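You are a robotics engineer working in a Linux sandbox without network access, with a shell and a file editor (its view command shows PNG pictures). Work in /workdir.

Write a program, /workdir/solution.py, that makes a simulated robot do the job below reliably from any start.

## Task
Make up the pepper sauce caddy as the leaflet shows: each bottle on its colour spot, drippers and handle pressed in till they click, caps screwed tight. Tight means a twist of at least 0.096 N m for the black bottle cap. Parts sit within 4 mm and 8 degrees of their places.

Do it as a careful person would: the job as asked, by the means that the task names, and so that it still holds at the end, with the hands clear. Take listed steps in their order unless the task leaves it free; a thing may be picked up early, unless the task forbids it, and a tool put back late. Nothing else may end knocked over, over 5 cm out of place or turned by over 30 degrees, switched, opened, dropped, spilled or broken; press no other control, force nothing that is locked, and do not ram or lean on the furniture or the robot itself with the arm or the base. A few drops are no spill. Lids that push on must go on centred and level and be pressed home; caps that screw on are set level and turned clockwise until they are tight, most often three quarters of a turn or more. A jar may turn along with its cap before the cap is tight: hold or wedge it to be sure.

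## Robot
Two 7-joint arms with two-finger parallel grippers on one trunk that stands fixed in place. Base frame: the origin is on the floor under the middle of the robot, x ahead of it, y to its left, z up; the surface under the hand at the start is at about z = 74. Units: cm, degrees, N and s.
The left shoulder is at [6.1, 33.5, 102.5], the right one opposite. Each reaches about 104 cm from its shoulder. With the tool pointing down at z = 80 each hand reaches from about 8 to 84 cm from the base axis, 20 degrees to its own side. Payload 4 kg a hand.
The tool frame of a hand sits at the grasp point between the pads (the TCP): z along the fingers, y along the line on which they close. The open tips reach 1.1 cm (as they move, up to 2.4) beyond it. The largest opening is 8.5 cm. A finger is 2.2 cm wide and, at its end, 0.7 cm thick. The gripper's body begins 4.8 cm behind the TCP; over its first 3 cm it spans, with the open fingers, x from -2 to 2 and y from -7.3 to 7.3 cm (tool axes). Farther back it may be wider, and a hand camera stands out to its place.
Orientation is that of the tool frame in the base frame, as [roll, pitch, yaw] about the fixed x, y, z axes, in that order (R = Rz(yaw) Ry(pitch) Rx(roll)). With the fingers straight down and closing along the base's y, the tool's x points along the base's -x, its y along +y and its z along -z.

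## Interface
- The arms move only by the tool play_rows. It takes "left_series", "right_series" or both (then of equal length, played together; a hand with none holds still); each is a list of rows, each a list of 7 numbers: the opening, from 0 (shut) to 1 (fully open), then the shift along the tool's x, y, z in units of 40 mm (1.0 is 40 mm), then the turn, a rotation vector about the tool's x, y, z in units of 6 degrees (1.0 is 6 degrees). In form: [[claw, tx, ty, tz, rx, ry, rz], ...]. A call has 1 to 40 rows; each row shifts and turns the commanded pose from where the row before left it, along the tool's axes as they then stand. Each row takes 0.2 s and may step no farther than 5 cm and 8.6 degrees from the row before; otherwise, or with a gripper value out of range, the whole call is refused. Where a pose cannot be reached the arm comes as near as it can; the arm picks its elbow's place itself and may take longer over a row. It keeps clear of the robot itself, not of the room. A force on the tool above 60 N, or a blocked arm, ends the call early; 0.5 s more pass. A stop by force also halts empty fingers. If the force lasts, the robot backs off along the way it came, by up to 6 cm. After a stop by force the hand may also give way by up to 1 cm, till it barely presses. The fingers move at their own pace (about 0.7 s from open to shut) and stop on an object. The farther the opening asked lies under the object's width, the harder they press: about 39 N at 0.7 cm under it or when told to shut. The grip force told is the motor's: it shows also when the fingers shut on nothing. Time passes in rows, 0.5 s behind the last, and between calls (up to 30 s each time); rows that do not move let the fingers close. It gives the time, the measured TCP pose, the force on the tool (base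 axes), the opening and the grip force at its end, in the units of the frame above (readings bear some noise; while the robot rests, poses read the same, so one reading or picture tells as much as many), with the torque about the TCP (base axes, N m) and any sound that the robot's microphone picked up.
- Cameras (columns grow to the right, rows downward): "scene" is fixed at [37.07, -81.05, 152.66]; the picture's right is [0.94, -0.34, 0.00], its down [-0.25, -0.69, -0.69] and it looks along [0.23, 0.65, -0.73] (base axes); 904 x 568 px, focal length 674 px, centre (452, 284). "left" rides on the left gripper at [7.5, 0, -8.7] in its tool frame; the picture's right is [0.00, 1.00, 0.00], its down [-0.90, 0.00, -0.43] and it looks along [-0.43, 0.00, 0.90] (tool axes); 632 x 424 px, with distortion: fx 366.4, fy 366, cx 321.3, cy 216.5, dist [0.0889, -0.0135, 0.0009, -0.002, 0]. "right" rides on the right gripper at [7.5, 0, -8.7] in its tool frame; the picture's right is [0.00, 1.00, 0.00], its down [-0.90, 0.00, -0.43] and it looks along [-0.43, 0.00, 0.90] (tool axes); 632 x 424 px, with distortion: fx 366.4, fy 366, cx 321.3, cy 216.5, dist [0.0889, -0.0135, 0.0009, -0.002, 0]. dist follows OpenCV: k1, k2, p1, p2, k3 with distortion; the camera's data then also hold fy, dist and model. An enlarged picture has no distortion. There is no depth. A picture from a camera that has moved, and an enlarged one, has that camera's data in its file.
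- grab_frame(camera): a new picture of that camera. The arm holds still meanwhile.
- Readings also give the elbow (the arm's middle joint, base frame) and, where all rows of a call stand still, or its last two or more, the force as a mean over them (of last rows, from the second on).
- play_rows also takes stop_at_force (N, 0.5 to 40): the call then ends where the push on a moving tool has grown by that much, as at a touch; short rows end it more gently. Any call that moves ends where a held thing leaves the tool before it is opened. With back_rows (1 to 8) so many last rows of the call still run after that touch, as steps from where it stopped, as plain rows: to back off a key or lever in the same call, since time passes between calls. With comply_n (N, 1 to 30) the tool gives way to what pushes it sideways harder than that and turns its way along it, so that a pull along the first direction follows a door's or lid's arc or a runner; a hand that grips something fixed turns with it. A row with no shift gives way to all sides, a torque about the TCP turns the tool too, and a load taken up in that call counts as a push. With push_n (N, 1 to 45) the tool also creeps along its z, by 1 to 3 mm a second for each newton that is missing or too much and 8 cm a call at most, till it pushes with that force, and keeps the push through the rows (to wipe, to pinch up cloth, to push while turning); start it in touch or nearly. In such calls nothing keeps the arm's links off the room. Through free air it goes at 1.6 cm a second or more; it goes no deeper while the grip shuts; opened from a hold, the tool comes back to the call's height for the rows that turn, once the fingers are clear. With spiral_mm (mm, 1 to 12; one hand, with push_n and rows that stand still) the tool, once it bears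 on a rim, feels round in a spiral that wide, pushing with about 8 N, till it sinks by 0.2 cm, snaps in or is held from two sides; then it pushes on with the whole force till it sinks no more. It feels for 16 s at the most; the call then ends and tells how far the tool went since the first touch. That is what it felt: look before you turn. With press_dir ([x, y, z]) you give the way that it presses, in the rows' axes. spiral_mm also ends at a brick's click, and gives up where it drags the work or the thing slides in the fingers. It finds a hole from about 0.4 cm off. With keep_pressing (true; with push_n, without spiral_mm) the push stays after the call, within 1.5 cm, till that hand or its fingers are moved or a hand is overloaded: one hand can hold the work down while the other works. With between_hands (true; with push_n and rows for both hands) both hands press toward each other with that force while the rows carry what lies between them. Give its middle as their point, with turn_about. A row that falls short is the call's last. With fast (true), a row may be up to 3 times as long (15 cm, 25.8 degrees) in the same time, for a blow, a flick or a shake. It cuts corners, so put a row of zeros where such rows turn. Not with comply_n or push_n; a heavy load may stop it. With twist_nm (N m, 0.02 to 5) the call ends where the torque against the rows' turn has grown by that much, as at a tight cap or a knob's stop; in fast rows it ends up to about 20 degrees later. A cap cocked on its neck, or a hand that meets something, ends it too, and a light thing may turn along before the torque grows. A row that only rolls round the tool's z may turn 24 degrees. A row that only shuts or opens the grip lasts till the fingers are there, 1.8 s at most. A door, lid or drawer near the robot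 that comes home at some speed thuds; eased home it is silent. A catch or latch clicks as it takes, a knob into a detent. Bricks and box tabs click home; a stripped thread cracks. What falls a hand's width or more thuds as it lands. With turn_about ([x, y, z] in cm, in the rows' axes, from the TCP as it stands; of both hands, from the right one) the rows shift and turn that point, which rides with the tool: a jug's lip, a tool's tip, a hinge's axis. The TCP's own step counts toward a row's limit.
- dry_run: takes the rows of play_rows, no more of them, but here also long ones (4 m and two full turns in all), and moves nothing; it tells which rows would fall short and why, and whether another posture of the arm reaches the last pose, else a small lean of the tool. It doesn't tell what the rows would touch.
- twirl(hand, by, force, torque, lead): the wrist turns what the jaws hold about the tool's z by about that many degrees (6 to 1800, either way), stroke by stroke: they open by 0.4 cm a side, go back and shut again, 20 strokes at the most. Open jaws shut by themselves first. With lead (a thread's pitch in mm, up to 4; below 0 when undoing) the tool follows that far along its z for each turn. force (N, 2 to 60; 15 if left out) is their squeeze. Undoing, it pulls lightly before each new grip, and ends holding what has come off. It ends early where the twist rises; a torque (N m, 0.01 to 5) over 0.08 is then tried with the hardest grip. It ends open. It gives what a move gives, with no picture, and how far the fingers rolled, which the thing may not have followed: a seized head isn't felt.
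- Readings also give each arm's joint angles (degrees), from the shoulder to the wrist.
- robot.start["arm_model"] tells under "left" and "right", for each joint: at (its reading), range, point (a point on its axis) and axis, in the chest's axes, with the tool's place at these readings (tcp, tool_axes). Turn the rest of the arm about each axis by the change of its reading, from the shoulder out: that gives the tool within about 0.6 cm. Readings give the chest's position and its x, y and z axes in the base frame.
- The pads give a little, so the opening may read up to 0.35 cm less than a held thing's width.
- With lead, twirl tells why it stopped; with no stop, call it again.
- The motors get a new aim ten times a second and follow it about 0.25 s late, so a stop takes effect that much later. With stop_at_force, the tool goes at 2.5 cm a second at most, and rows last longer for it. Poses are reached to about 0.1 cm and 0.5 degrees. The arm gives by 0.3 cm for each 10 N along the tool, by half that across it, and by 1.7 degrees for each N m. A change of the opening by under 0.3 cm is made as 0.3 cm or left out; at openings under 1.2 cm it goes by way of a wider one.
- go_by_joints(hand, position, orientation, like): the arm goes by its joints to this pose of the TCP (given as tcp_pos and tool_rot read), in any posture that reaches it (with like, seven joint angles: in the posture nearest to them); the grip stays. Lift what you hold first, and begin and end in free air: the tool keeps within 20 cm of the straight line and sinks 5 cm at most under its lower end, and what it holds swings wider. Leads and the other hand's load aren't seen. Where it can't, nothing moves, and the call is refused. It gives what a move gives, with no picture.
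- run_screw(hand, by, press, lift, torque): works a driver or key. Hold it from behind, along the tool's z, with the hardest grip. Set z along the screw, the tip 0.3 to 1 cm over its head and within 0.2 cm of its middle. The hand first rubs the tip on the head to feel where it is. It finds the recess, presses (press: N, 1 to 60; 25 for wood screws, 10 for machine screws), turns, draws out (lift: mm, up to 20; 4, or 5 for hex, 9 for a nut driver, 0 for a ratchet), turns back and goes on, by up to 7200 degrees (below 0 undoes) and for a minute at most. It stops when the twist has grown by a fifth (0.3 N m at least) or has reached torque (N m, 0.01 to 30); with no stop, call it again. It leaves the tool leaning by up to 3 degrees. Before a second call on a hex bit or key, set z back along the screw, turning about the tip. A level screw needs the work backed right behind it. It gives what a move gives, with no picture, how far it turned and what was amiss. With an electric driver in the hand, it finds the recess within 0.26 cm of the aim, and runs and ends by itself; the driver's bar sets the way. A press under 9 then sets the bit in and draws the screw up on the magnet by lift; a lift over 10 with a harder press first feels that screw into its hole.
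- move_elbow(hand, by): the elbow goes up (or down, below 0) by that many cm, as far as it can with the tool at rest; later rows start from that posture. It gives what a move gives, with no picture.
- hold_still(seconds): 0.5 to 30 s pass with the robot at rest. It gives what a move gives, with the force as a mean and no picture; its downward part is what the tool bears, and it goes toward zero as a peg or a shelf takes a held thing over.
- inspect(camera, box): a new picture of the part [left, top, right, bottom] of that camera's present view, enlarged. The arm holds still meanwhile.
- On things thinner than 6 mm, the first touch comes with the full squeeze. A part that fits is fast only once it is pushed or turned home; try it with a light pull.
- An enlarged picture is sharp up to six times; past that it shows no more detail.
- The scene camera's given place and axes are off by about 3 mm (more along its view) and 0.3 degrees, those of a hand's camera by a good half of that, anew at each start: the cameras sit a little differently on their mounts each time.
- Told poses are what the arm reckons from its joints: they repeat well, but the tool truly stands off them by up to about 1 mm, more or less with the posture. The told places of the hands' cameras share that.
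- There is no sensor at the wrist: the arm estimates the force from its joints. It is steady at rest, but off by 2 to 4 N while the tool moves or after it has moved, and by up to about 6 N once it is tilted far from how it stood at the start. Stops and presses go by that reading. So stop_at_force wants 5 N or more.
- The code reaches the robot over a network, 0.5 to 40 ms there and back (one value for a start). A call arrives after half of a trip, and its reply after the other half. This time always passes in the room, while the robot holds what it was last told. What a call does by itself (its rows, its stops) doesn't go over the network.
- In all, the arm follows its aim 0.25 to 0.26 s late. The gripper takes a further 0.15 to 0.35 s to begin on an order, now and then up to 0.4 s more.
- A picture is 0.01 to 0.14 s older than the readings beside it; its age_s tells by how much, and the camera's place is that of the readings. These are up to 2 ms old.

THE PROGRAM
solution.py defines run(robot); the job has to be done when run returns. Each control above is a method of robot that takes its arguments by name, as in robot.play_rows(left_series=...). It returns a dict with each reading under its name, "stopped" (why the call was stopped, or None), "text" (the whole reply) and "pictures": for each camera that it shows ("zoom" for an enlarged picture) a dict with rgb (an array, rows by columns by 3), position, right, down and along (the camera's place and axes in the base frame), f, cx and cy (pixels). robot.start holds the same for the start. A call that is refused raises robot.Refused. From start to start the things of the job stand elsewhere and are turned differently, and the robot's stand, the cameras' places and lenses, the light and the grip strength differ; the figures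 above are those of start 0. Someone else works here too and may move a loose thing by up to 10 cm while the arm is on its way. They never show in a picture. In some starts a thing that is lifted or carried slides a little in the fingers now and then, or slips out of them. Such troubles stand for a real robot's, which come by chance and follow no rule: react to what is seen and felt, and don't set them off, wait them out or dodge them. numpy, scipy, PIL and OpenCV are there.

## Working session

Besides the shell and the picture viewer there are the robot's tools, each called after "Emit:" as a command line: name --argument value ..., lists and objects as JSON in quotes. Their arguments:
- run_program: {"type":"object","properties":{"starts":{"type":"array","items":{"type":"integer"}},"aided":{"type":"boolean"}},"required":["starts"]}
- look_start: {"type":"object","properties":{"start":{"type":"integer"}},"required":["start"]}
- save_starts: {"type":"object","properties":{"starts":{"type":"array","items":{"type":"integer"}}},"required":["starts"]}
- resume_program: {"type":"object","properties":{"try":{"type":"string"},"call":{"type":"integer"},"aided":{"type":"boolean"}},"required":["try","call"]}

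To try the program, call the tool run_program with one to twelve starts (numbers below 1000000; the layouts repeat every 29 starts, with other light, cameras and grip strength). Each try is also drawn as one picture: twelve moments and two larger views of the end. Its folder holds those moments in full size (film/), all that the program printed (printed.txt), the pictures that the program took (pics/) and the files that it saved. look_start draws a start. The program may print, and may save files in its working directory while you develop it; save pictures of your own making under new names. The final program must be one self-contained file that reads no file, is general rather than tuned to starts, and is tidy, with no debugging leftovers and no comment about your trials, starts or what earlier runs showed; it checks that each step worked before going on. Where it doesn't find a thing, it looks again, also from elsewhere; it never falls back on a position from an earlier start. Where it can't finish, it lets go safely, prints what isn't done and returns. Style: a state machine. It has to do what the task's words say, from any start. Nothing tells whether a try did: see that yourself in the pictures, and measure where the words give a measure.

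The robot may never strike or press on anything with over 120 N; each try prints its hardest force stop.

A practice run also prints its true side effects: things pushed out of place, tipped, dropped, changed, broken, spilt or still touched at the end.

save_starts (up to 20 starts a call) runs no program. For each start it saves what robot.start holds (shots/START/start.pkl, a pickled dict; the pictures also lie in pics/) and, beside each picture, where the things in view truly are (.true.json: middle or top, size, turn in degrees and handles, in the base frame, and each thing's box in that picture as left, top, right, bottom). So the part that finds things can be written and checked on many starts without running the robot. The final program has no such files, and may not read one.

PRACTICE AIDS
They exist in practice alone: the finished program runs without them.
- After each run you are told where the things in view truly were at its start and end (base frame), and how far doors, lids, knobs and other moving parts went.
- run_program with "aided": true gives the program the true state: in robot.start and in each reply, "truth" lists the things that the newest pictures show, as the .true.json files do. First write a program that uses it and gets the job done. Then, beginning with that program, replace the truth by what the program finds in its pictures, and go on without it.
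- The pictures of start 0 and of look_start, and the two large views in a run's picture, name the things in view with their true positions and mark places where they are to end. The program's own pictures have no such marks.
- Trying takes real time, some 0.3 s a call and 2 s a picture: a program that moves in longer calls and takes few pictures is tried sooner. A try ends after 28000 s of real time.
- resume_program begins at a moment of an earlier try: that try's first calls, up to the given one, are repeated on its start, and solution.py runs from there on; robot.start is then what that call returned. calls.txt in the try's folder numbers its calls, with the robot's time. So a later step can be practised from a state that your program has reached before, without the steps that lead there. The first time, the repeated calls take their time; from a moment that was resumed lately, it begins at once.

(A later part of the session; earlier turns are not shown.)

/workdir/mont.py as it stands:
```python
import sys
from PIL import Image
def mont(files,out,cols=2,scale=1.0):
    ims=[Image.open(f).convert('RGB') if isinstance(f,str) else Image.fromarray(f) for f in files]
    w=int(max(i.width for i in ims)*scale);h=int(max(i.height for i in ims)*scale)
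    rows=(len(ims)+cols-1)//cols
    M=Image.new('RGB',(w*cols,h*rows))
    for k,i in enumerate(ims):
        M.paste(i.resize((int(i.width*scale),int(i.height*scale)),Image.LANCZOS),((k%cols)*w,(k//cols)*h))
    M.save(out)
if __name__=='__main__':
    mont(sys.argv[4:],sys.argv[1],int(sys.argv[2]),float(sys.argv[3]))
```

Emit:
run_program --starts '[0]'

```text
start 0: the program ran to its end; ended at 33 s after 37 calls; force stops 0; side effects: none; picture: runs/003_start0/film.png
truly, at the start (base frame, cm): gift caddy middle [51.1, -21.5, 76.6], turned -168.0 degrees; long pale divider middle [73.3, 18.0, 76.6], turned -86.0 degrees; short dark divider middle [77.8, 18.3, 76.6], turned -86.0 degrees; red sauce bottle middle [52.6, 28.5, 79.6], turned -19.0 degrees; yellow sauce bottle middle [60.7, 28.6, 79.6], turned 17.0 degrees; green sauce bottle middle [58.2, 16.8, 79.6], turned -74.0 degrees; brown sauce bottle middle [63.6, -2.3, 79.6], turned 6.0 degrees; white dripper middle [79.2, -44.6, 75.0], turned 40.0 degrees; black bottle cap middle [74.2, -26.8, 75.6], turned 90.0 degrees; white dripper middle [65.8, -20.3, 75.0], turned -119.0 degrees; black bottle cap middle [58.2, -40.7, 75.6], turned 31.0 degrees; white dripper middle [76.8, -21.2, 75.0], turned -129.0 degrees; black bottle cap middle [58.8, -47.2, 75.6], turned -39.0 degrees; white dripper middle [59.1, -35.4, 75.0], turned -75.0 degrees; black bottle cap middle [71.0, -12.3, 75.6], turned 70.0 degrees; caddy handle middle [82.3, 18.6, 82.3], turned -86.0 degrees
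truly, at the end (base frame, cm): gift caddy middle [51.1, -21.5, 76.6], turned -168.0 degrees; long pale divider middle [73.3, 18.0, 76.6], turned -86.0 degrees; short dark divider middle [77.8, 18.3, 76.6], turned -86.0 degrees; red sauce bottle middle [52.6, 28.5, 79.6], turned -19.0 degrees; yellow sauce bottle middle [60.7, 28.6, 79.6], turned 17.0 degrees; green sauce bottle middle [58.2, 16.8, 79.6], turned -74.0 degrees; brown sauce bottle middle [63.6, -2.3, 79.6], turned 6.0 degrees; white dripper middle [79.2, -44.6, 75.0], turned 40.0 degrees; black bottle cap middle [74.2, -26.8, 75.6], turned 90.0 degrees; white dripper middle [65.8, -20.3, 75.0], turned -119.0 degrees; black bottle cap middle [58.2, -40.7, 75.6], turned 31.0 degrees; white dripper middle [76.8, -21.2, 75.0], turned -129.0 degrees; black bottle cap middle [58.8, -47.2, 75.6], turned -39.0 degrees; white dripper middle [59.1, -35.4, 75.0], turned -75.0 degrees; caddy handle middle [82.3, 18.6, 82.3], turned -86.0 degrees; dripper rack middle [65.0, -37.0, 74.6], turned -90.0 degrees
right_gripper_width': 8.51, 'right_grasp_force': 0.1, 'right_joint angles': [-31.4, 28.2, -65.3, 83.6, 25.5, 84.4, 146.2], 'right_elbow': [21.99, -43.89, 139.81], "left joints allow a turn about the tool's z of": [20.0, -340.0], 'chest position': [-0.0, 0.01, 102.49], 'chest axes': [[1.0, 0.0, 0.0], [0.0, 1.0, 0.0], [0.0, 0.0, 1.0]]}
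every row is in reach
every row is in reach
left hand would fall short: row 1 (row 1: joint 4 at its end (1 is at the shoulder); short by 9.1 cm and 0.0 degrees; no clear posture reaches the last pose from here; it does with the tool turned by [0.0, -30.0, 0.0] degrees about the base axes)
right to [ 47.5  -22.27  91.78] err [ 0.01  0.06 -0.01] 0.22 J [-23.3, 38.2, -60.5, 99.5, 36.6, 64.7, 143.4] F [0.0, -0.4, 1.3] None [] t 3.5 2.2
right to [ 54.05 -20.87  93.93] err [-0.02 -0.01  0.03] 0.41 J [-4.3, 58.7, -52.0, 52.8, 32.6, 107.2, 156.4] F [-0.5, -1.1, -1.2] None [] t 4.9 1.9
right to [ 45.55 -16.84  92.59] err [ 0.06 -0.06  0.05] 0.26 J [-1.2, 27.4, -41.9, 103.7, 32.7, 57.6, 84.3] F [0.4, -0.1, 1.1] None [] t 7.0 2.6
right to [ 50.16 -17.06  93.58] err [-0.04  0.09 -0.09] 0.22 J [-2.2, 32.1, -34.7, 90.6, 20.1, 63.5, 64.5] F [-0.5, 0.0, -0.6] None [] t 8.6 2.0
right to [ 50 -40 100] err [-0.05  0.    0.06] 0.52 J [-45.3, 32.1, -58.1, 87.6, 27.2, 75.8, 164.4] F [-0.6, 1.7, 0.9] None [] t 11.2 3.0
right to [ 51.05 -38.    83.08] err [ 0.03 -0.07 -0.09] 0.35 J [-47.4, 42.7, -52.4, 136.0, 131.6, 33.8, 65.9] F [0.5, 1.1, 0.0] None [] t 14.6 4.3
right to [ 57.9  -38.    84.36] err [ 0.   -0.06  0.03] 0.22 J [-40.8, 70.0, -83.0, 85.5, 69.3, 85.1, 137.5] F [0.4, -0.3, -0.3] None [] t 18.1 4.8
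left to [ 64.11  17.34 101.03] err [-0.03  0.11  0.09] 0.16 J [2.8, 34.6, -27.2, 70.6, 23.9, 66.2, 144.5] F [0.1, -0.3, -0.2] None [] t 20.4 2.8
left to [74.16 18.05 96.82] err [-1.91 -0.06  0.78] 4.11 J [11.5, 67.2, -24.2, 6.3, 23.0, 108.4, 161.4] F [-0.7, 0.1, 0.5] None [] t 22.7 3.7
left to [75.94 28.83 98.51] err [-2.96 -8.62 -0.84] 67.44 J [4.7, 65.9, -56.0, 15.7, 50.4, 104.0, 174.7] F [-1.7, -0.9, 0.1] None [] t 24.5 1.8
left to [ 50  22 108] err [ 0.15 -0.01  0.01] 0.22 J [-23.3, 33.7, -68.4, 74.5, 30.9, 91.3, 139.7] F [-0.8, -0.1, -0.4] None [] t 27.2 3.3
left to [44.68 12.92 89.88] err [-0.06  0.01  0.12] 0.26 J [30.7, 26.2, -27.9, 126.2, 78.8, 49.9, 44.0] F [-0.7, -1.2, -2.1] None [] t 29.8 3.7
left to [56.32 16.26 94.17] err [-0.07  0.01  0.  ] 0.3 J [-10.7, 47.3, -59.0, 76.7, 40.2, 77.5, 116.3] F [-0.2, 0.1, 2.5] None [] t 32.5 3.3
```

```bash
cd /workdir; d=$(ls -d runs/* | tail -1); ls $d $d/pics | tr '\n' ' '; head -c 5000 $d/printed.txt; head -8 $d/calls.txt | cut -c1-200
```

```text
runs/003_start0: b1.pkl b1z.pkl b2.pkl b2z.pkl c1.pkl c1z.pkl c2.pkl c2z.pkl c3.pkl c3z.pkl c4.pkl c4z.pkl calls.txt d1z.pkl d2z.pkl film film.png pics printed.txt r1.pkl r1z.pkl r2.pkl r2z.pkl r3.pkl r3z.pkl solution.py  runs/003_start0/pics: 000_left.json 000_left.png 000_right.json 000_right.png 000_scene.json 000_scene.png 006_right.json 006_right.png 007_zoom.json 007_zoom.png 009_right.json 009_right.png 010_zoom.json 010_zoom.png 013_right.json 013_right.png 014_zoom.json 014_zoom.png 016_right.json 016_right.png 017_zoom.json 017_zoom.png 021_zoom.json 021_zoom.png 023_zoom.json 023_zoom.png 026_left.json 026_left.png 027_zoom.json 027_zoom.png 029_left.json 029_left.png 030_zoom.json 030_zoom.png 032_left.json 032_left.png 033_zoom.json 033_zoom.png 037_left.json 037_left.png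 038_zoom.json 038_zoom.png 041_left.json 041_left.png 042_zoom.json 042_zoom.png left to [ 44  22 108] err [ 0.01 -0.07 -0.02] 0.14 J [-9.1, 14.5, -33.0, 86.0, 7.9, 81.9, 155.9] F [-1.6, -0.7, -0.5] None [] t 1.9 2.9
clock: 1.9
left_tcp_pos: [44.01, 21.93, 107.98]
left_tool_rot: [180.0, -0.1, 179.9]
left_ft_force: [-1.6, -0.7, -0.5]
left_ft_torque: [0.14, -0.26, -0.12]
left_gripper_width: 8.51
left_grasp_force: 0.0
left_joint angles: [-9.1, 14.5, -33.0, 86.0, 7.9, 81.9, 155.9]
left_elbow: [15.89, 35.29, 143.3]
right_tcp_pos: [47.78, -25.94, 106.12]
right_tool_rot: [-180.0, 0.0, -180.0]
right_ft_force: [0.5, 0.0, 0.5]
right_ft_torque: [-0.1, 0.12, 0.0]
right_gripper_width: 8.51
right_grasp_force: 0.1
right_joint angles: [-31.4, 28.2, -65.3, 83.6, 25.5, 84.4, 146.2]
right_elbow: [21.99, -43.89, 139.81]
left joints allow a turn about the tool's z of: [20.0, -340.0]
chest position: [-0.0, 0.01, 102.49]
chest axes: [[1.0, 0.0, 0.0], [0.0, 1.0, 0.0], [0.0, 0.0, 1.0]]
{'stopped': None, 'clock': 1.9, 'left_tcp_pos': [44.01, 21.93, 107.98], 'left_tool_rot': [180.0, -0.1, 179.9], 'left_ft_force': [-1.6, -0.7, -0.5], 'left_ft_torque': [0.14, -0.26, -0.12], 'left_gripper_width': 8.51, 'left_grasp_force': 0.0, 'left_joint angles': [-9.1, 14.5, -33.0, 86.0, 7.9, 81.9, 155.9], 'left_elbow': [15.89, 35.29, 143.3], 'right_tcp_pos': [47.78, -25.94, 106.12], 'right_tool_rot': [-180.0, 0.0, -180.0], 'right_ft_force': [0.5, 0.0, 0.5], 'right_ft_torque': [-0.1, 0.12, 0.0], 'right_gripper_width': 8.51, 'right_grasp_force': 0.1, 'right_joint angles': [-31.4, 28.2, -65.3, 83.6, 25.5, 84.4, 146.2], 'right_elbow': [21.99, -43.89, 139.81], "left joints allow a turn about the tool's z of": [20.0, -340.0], 'chest position': [-0.0, 0.01, 102.49], 'chest axes': [[1.0, 0.0, 0.0], [0.0, 1.0, 0.0], [0.0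, 0.0, 1.0]]}
every row is in reach
every row is in reach
left hand would fall short: row 1 (row 1: joint 4 at its end (1 is at the shoulder); short by 9.1 cm and 0.0 degrees; no clear posture reaches the last pose from here; it does with the tool turned by [0.0, -30.0, 0.0] degrees about the base axes)
right to [ 47.5  -22.27  91.78] err [ 0.01  0.06 -0.01] 0.22 J [-23.3, 38.2, -60.5, 99.5, 36.6, 64.7, 143.4] F [0.0, -0.4, 1.3] None [] t 3.5 2.2
right to [ 54.05 -20.87  93.93] err [-0.02 -0.01  0.03] 0.41 J [-4.3, 58.7, -52.0, 52.8, 32.6, 107.2, 156.4] F [-0.5, -1.1, -1.2] None [] t 4.9 1.9
right to [ 45.55 -16.84  92.59] err [ 0.06 -0.06  0.05] 0.26 J [-1.2, 27.4, -41.9, 103.7, 32.7, 57.6, 84.3] F [0.4, -0.1, 1.1] None [] t 7.0 2.6
right to [ 50.16 -17.06  93.58] err [-0.04  0.09 -0.09] 0.22 J [-2.2, 32.1, -34.7, 90.6, 20.1, 63.5, 64.5] F [-0.5, 0.0, -0.6] None [] t 8.6 2.0
right to [ 50 -40 100] err [-0.05  0.    0.06] 0.52 J [-45.3, 32.1, -58.1, 87.6, 27.2, 75.8, 164.4] F [-0.6, 1.7, 0.9] None [] t 11.2 3.0
right to [ 51.05 -38.    83.08] err [ 0.03 -0.07 -0.09] 0.35 J [-47.4, 42.7, -52.4, 136.0, 131.6, 33.8, 65.9] F [0.5, 1.1, 0.0] None [] t 14.6 4.3
right to [ 57.9  -38.    84.36] err [ 0.   -0.06  0.03] 0.22 J [-40.8, 70.0, -83.0, 85.5, 69.3, 85.1, 137.5] F [0.4, -0.3, -0.3] None [] t 18.1 4.8
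left to [ 64.11  17.34 101.03] err [-0.03  0.11  0.09] 0.16 J [2.8, 34.6, -27.2, 70.6, 23.9, 66.2, 144.5] F [0.1, -0.3, -0.2] None [] t 20.4 2.8
left to [74.16 18.05 96.82] err [-1.91 -0.06  0.78] 4.11 J [11.5, 67.2, -24.2, 6.3, 23.0, 108.4, 161.4] F [-0.7, 0.1, 0.5] None [] t 22.7 3.7
left to [75.94 28.83 98.51] err [-2.96 -8.62 -0.84] 67.44 J [4.7, 65.9, -56.0, 15.7, 50.4, 104.0, 174.7] F [-1.7, -0.9, 0.1] None [] t 24.5 1.8
left to [ 50  22 108] err [ 0.15 -0.01  0.01] 0.22 J [-23.3, 33.7, -68.4, 74.5, 30.9, 91.3, 139.7] F [-0.8, -0.1, -0.4] None [] t 27.2 3.3
left to [44.68 12.92 89.88] err [-0.06  0.01  0.12] 0.26 J [30.7, 26.2, -27.9, 126.2, 78.8, 49.9, 44.0] F [-0.7, -1.2, -2.1] None [] t 29.8 3.7
left to [56.32 16.26 94.17] err [-0.07  0.01  0.  ] 0.3 J [-10.7, 47.3, -59.0, 76.7, 40.2, 77.5, 116.3] F [-0.2, 0.1, 2.5] None [] t 32.5 3.3
1 1.9 s play_rows
2 1.9 s dry_run
3 2.0 s dry_run
4 2.0 s dry_run
5 3.5 s play_rows
6 3.5 s grab_frame
7 3.5 s inspect
8 4.9 s play_rows
```

```bash
cd /workdir; P=runs/003_start0/pics; python3 mont.py tmp/a.png 3 1 $P/{007,010,014,017,021,023}_zoom.png;  python3 mont.py tmp/b.png 3 1 $P/{027,030,033,038,042}_zoom.png $P/041_left.png; cat $P/007_zoom.json
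```

```text
{"position": [40.1, -23.87, 100.56], "right": [-0.2079, 0.9782, -0.0012], "down": [0.8842, 0.1885, 0.4273], "along": [0.4182, 0.0877, -0.9041], "f": 648.4, "cx": 317.4, "cy": 222.0, "age_s": 0.036}
```

View /workdir/tmp/a.png

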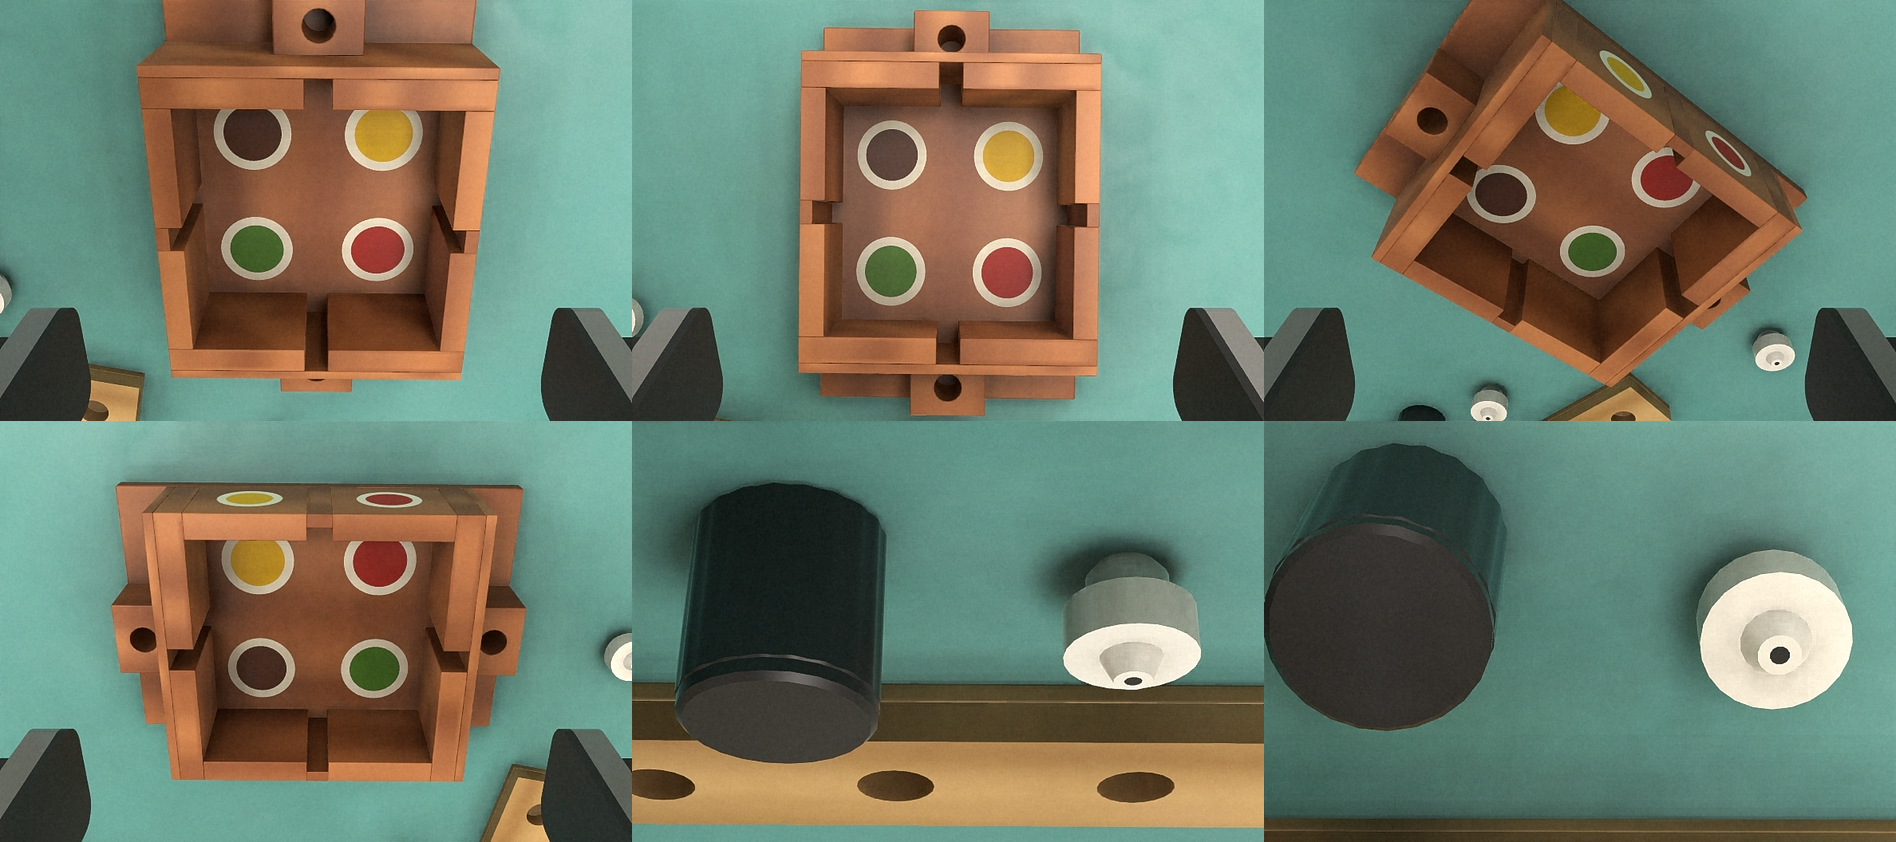

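View /workdir/tmp/b.png

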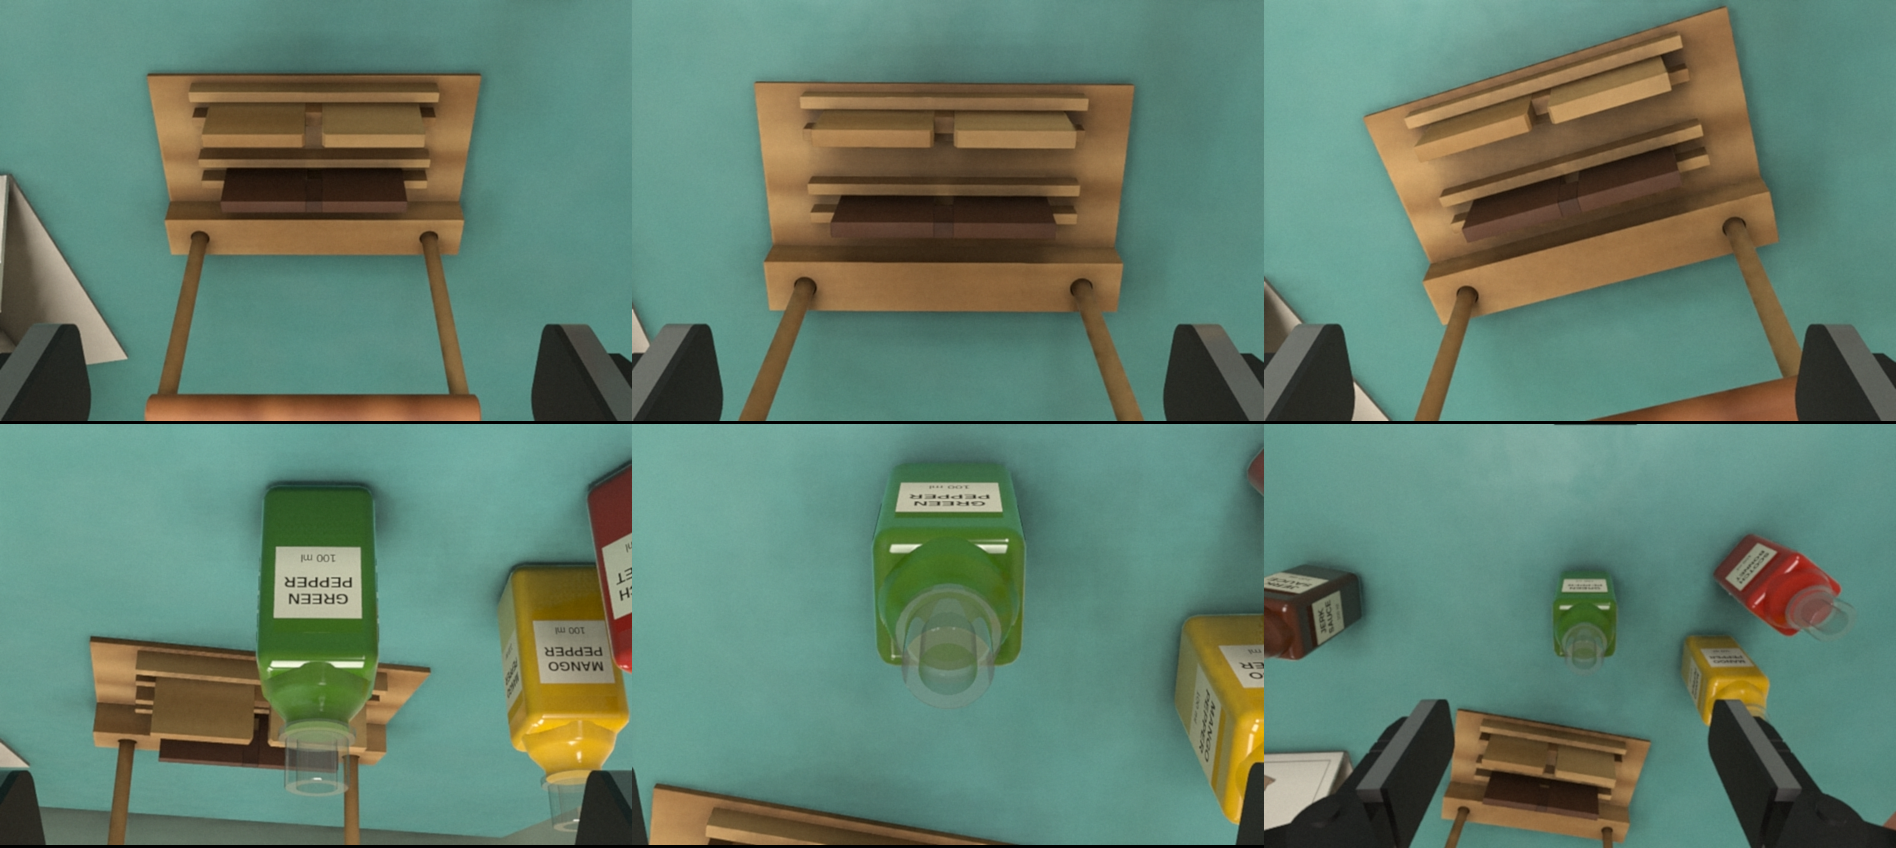

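```bash
cd /workdir; cat > exp/vis0.py <<'E'
import numpy as np, cv2, pickle
from scipy.spatial.transform import Rotation as Rot
def load(f): return pickle.load(open(f,'rb'))
def proj(p,X):
    A=np.array([p['right'],p['down'],p['along']]); q=(np.asarray(X,float)-p['position'])@A.T
    x,y=q[...,0]/q[...,2],q[...,1]/q[...,2]
    if 'dist' in p:
        k1,k2,p1,p2,k3=p['dist']; r2=x*x+y*y; s=1+k1*r2+k2*r2**2+k3*r2**3
        x,y=x*s+2*p1*x*y+p2*(r2+2*x*x),y*s+p1*(r2+2*y*y)+2*p2*x*y
    return np.stack([p['f']*x+p['cx'],p.get('fy',p['f'])*y+p['cy']],-1)
def rect(p,o,ex,ey,xr,yr,res,grid=True):
    xs=np.arange(xr[0],xr[1],1/res); ys=np.arange(yr[1],yr[0],-1/res)
    X=np.array(o)+xs[None,:,None]*np.array(ex)+ys[:,None,None]*np.array(ey)
    uv=proj(p,X).astype(np.float32)-0.5
    im=cv2.remap(p['rgb'],uv[...,0],uv[...,1],cv2.INTER_CUBIC)
    if grid:
        o_=im.copy()
        for x in range(int(np.ceil(xr[0])),int(xr[1])+1):
            u=int(round((x-xr[0])*res)); cv2.line(o_,(u,0),(u,im.shape[0]),(0,0,255),1); cv2.putText(im,str(x),(u+2,12),0,.4,(255,255,0))
        for y in range(int(np.ceil(yr[0])),int(yr[1])+1):
            v=int(round((yr[1]-y)*res)); cv2.line(o_,(0,v),(im.shape[1],v),(0,0,255),1); cv2.putText(im,str(y),(2,v-2),0,.4,(255,255,0))
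        im=cv2.addWeighted(im,.75,o_,.25,0)
    return im
def ax(yaw): a=np.radians(yaw); return np.array([np.cos(a),np.sin(a),0]),np.array([-np.sin(a),np.cos(a),0])
E
cat > tmp/m1.py <<'E'
import sys; sys.path[:0]=['exp','.']
from vis0 import *; from mont import mont
D='runs/003_start0/'
ex,ey=ax(-168)
p=load(D+'c2z.pkl')
a=rect(p,[51.1,-21.5,79.2],ex,ey,(-9,9),(-6.5,6.5),50)
b=rect(p,[51.1,-21.5,74.6],ex,ey,(-9,9),(-6.5,6.5),50)
p=load(D+'c4z.pkl')
c=rect(p,[51.1,-21.5,77.6],ex,ey,(-9,9),(-6.5,6.5),50)
p=load(D+'r2z.pkl'); ex,ey=ax(-86)
d=rect(p,[77.8,18.3,78.8],ex,ey,(-9,9),(-7.5,5.5),50)
mont([a,b,c,d],'tmp/a.png',2)
E
python3 tmp/m1.py
```

```text
(no output)
```

View /workdir/tmp/a.png

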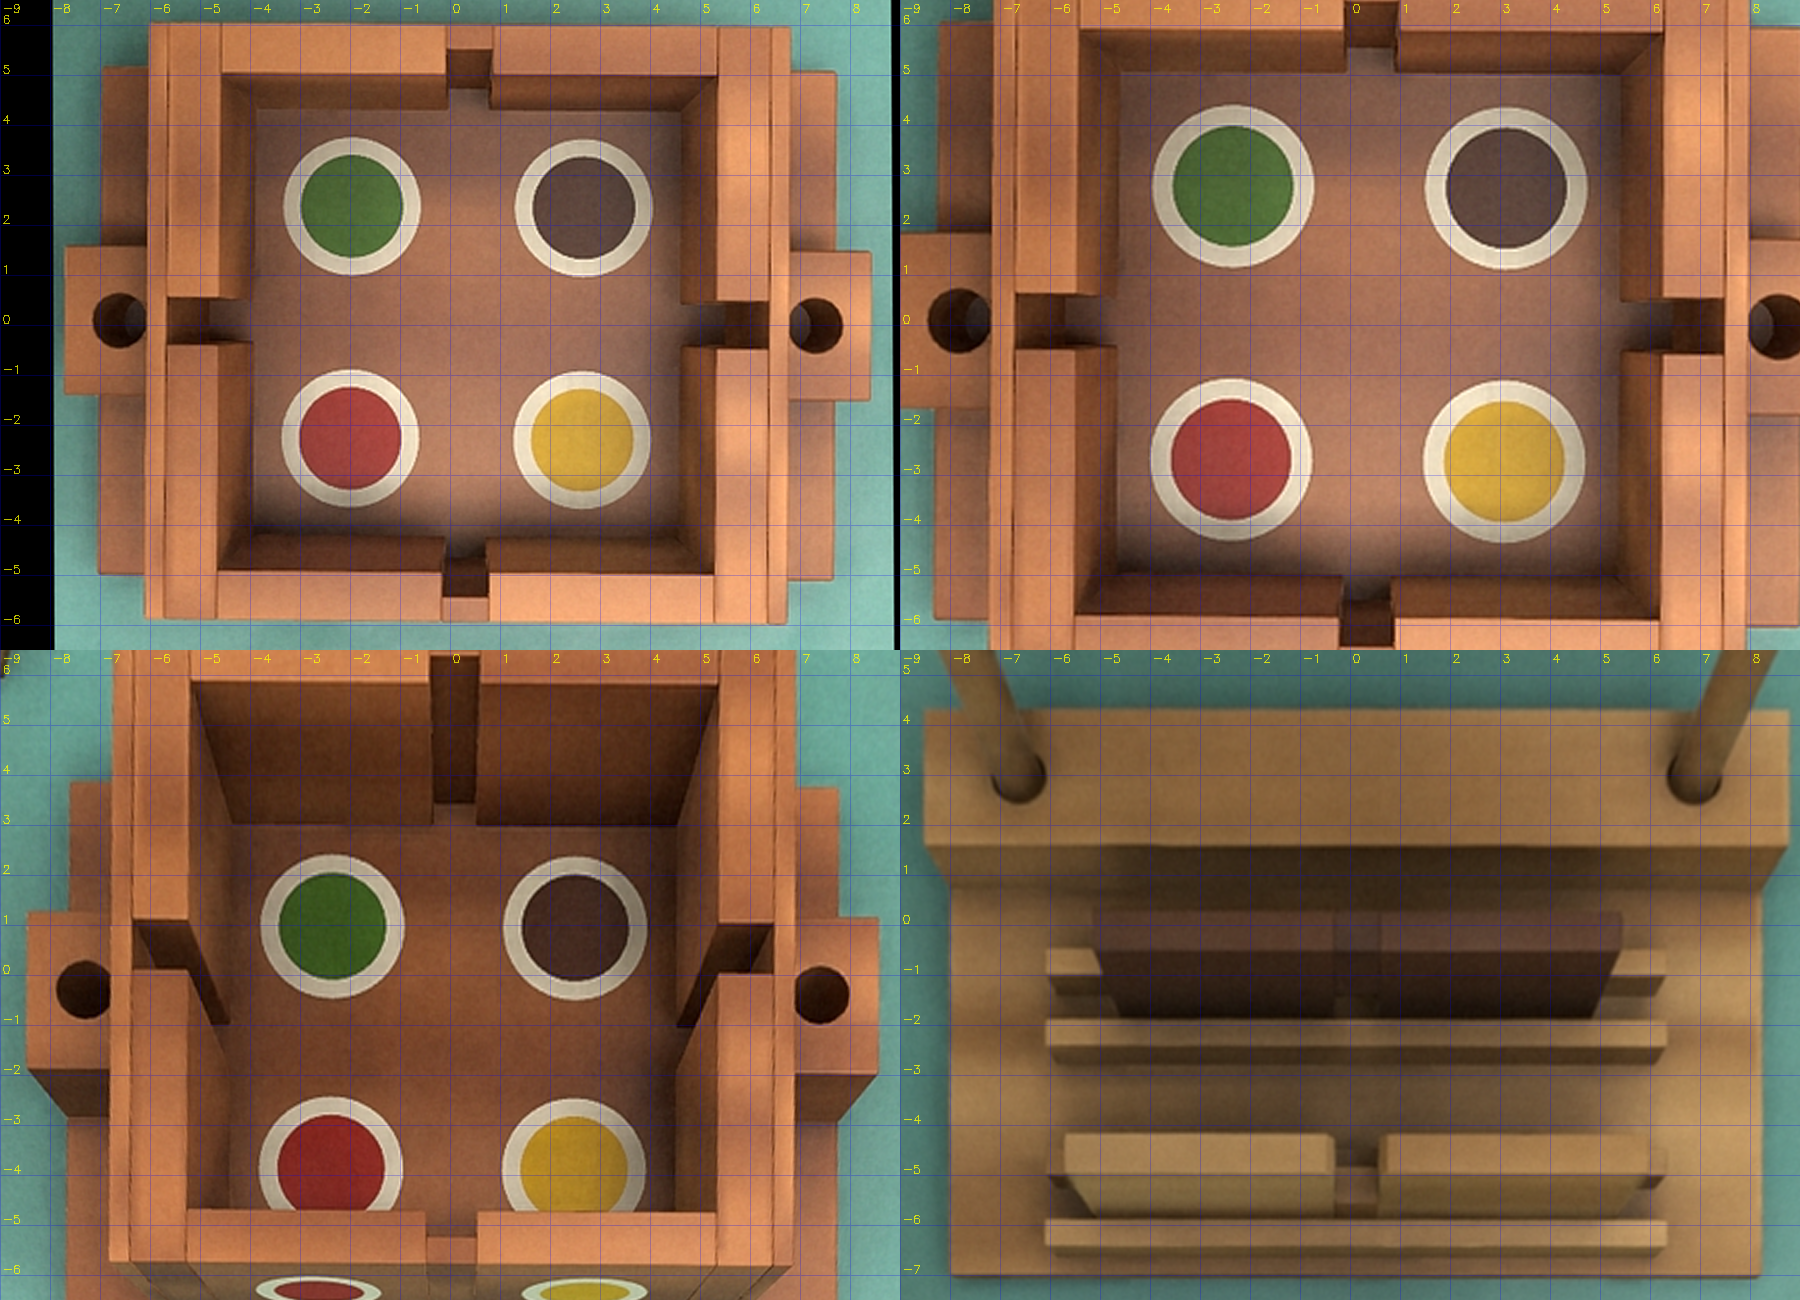

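```bash
cd /workdir; python3 mont.py tmp/a.png 5 0.6 shots/{1,2,3,4,5,6,7,9,10,13}/pics/000_{left,right}.png; python3 - <<'E'
import pickle,numpy as np
for s in range(15):
    st=pickle.load(open(f'/workdir/shots/{s}/start.pkl','rb'))
    o=[]
    for c in ('scene','left','right'):
        p=st['pictures'][c]; im=p['rgb'].reshape(-1,3).astype(float)
        m=(im[:,1]>im[:,0]*1.25)&(im[:,2]>im[:,0]*1.2)
        o.append(str(np.median(im[m],0).astype(int)))
    print(s,*o,st['pictures']['left']['f'],st['pictures']['left']['cx'],st['pictures']['left']['dist'],st['pictures']['right']['cx'], st['left_gripper_width'])
E
```

```text
0 [ 99 154 141] [100 151 140] [101 155 140] 366.4 321.3 [ 0.0889 -0.0135  0.0009 -0.002   0.    ] 321.3 8.51
1 [ 91 141 133] [ 95 150 141] [ 93 145 133] 366.4 321.3 [ 0.0889 -0.0135  0.0009 -0.002   0.    ] 321.3 8.51
2 [ 68 109 104] [104 160 155] [ 89 142 136] 366.4 321.3 [ 0.0889 -0.0135  0.0009 -0.002   0.    ] 321.3 8.52
3 [ 80 125 111] [ 85 125 108] [ 84 123 101] 366.4 321.3 [ 0.0889 -0.0135  0.0009 -0.002   0.    ] 321.3 8.51
4 [ 76 124 118] [ 73 115 103] [ 84 124 109] 366.4 321.3 [ 0.0889 -0.0135  0.0009 -0.002   0.    ] 321.3 8.5
5 [ 90 142 132] [ 88 137 127] [ 87 137 132] 366.4 321.3 [ 0.0889 -0.0135  0.0009 -0.002   0.    ] 321.3 8.52
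6 [ 85 125 108] [120 180 165] [105 151 133] 366.4 321.3 [ 0.0889 -0.0135  0.0009 -0.002   0.    ] 321.3 8.51
7 [ 84 129 120] [104 162 150] [ 94 147 134] 366.4 321.3 [ 0.0889 -0.0135  0.0009 -0.002   0.    ] 321.3 8.52
8 [ 83 122 109] [109 159 143] [ 98 141 121] 366.4 321.3 [ 0.0889 -0.0135  0.0009 -0.002   0.    ] 321.3 8.53
9 [122 177 162] [ 95 142 132] [119 169 155] 366.4 321.3 [ 0.0889 -0.0135  0.0009 -0.002   0.    ] 321.3 8.53
10 [ 86 130 121] [107 157 145] [ 97 144 132] 366.4 321.3 [ 0.0889 -0.0135  0.0009 -0.002   0.    ] 321.3 8.51
11 [ 81 131 128] [ 72 116 113] [ 79 132 134] 366.4 321.3 [ 0.0889 -0.0135  0.0009 -0.002   0.    ] 321.3 8.52
12 [107 160 147] [ 97 148 137] [107 162 145] 366.4 321.3 [ 0.0889 -0.0135  0.0009 -0.002   0.    ] 321.3 8.51
13 [ 82 123 114] [126 191 179] [ 95 151 140] 366.4 321.3 [ 0.0889 -0.0135  0.0009 -0.002   0.    ] 321.3 8.52
14 [ 87 132 122] [100 153 145] [ 79 124 115] 366.4 321.3 [ 0.0889 -0.0135  0.0009 -0.002   0.    ] 321.3 8.53
```

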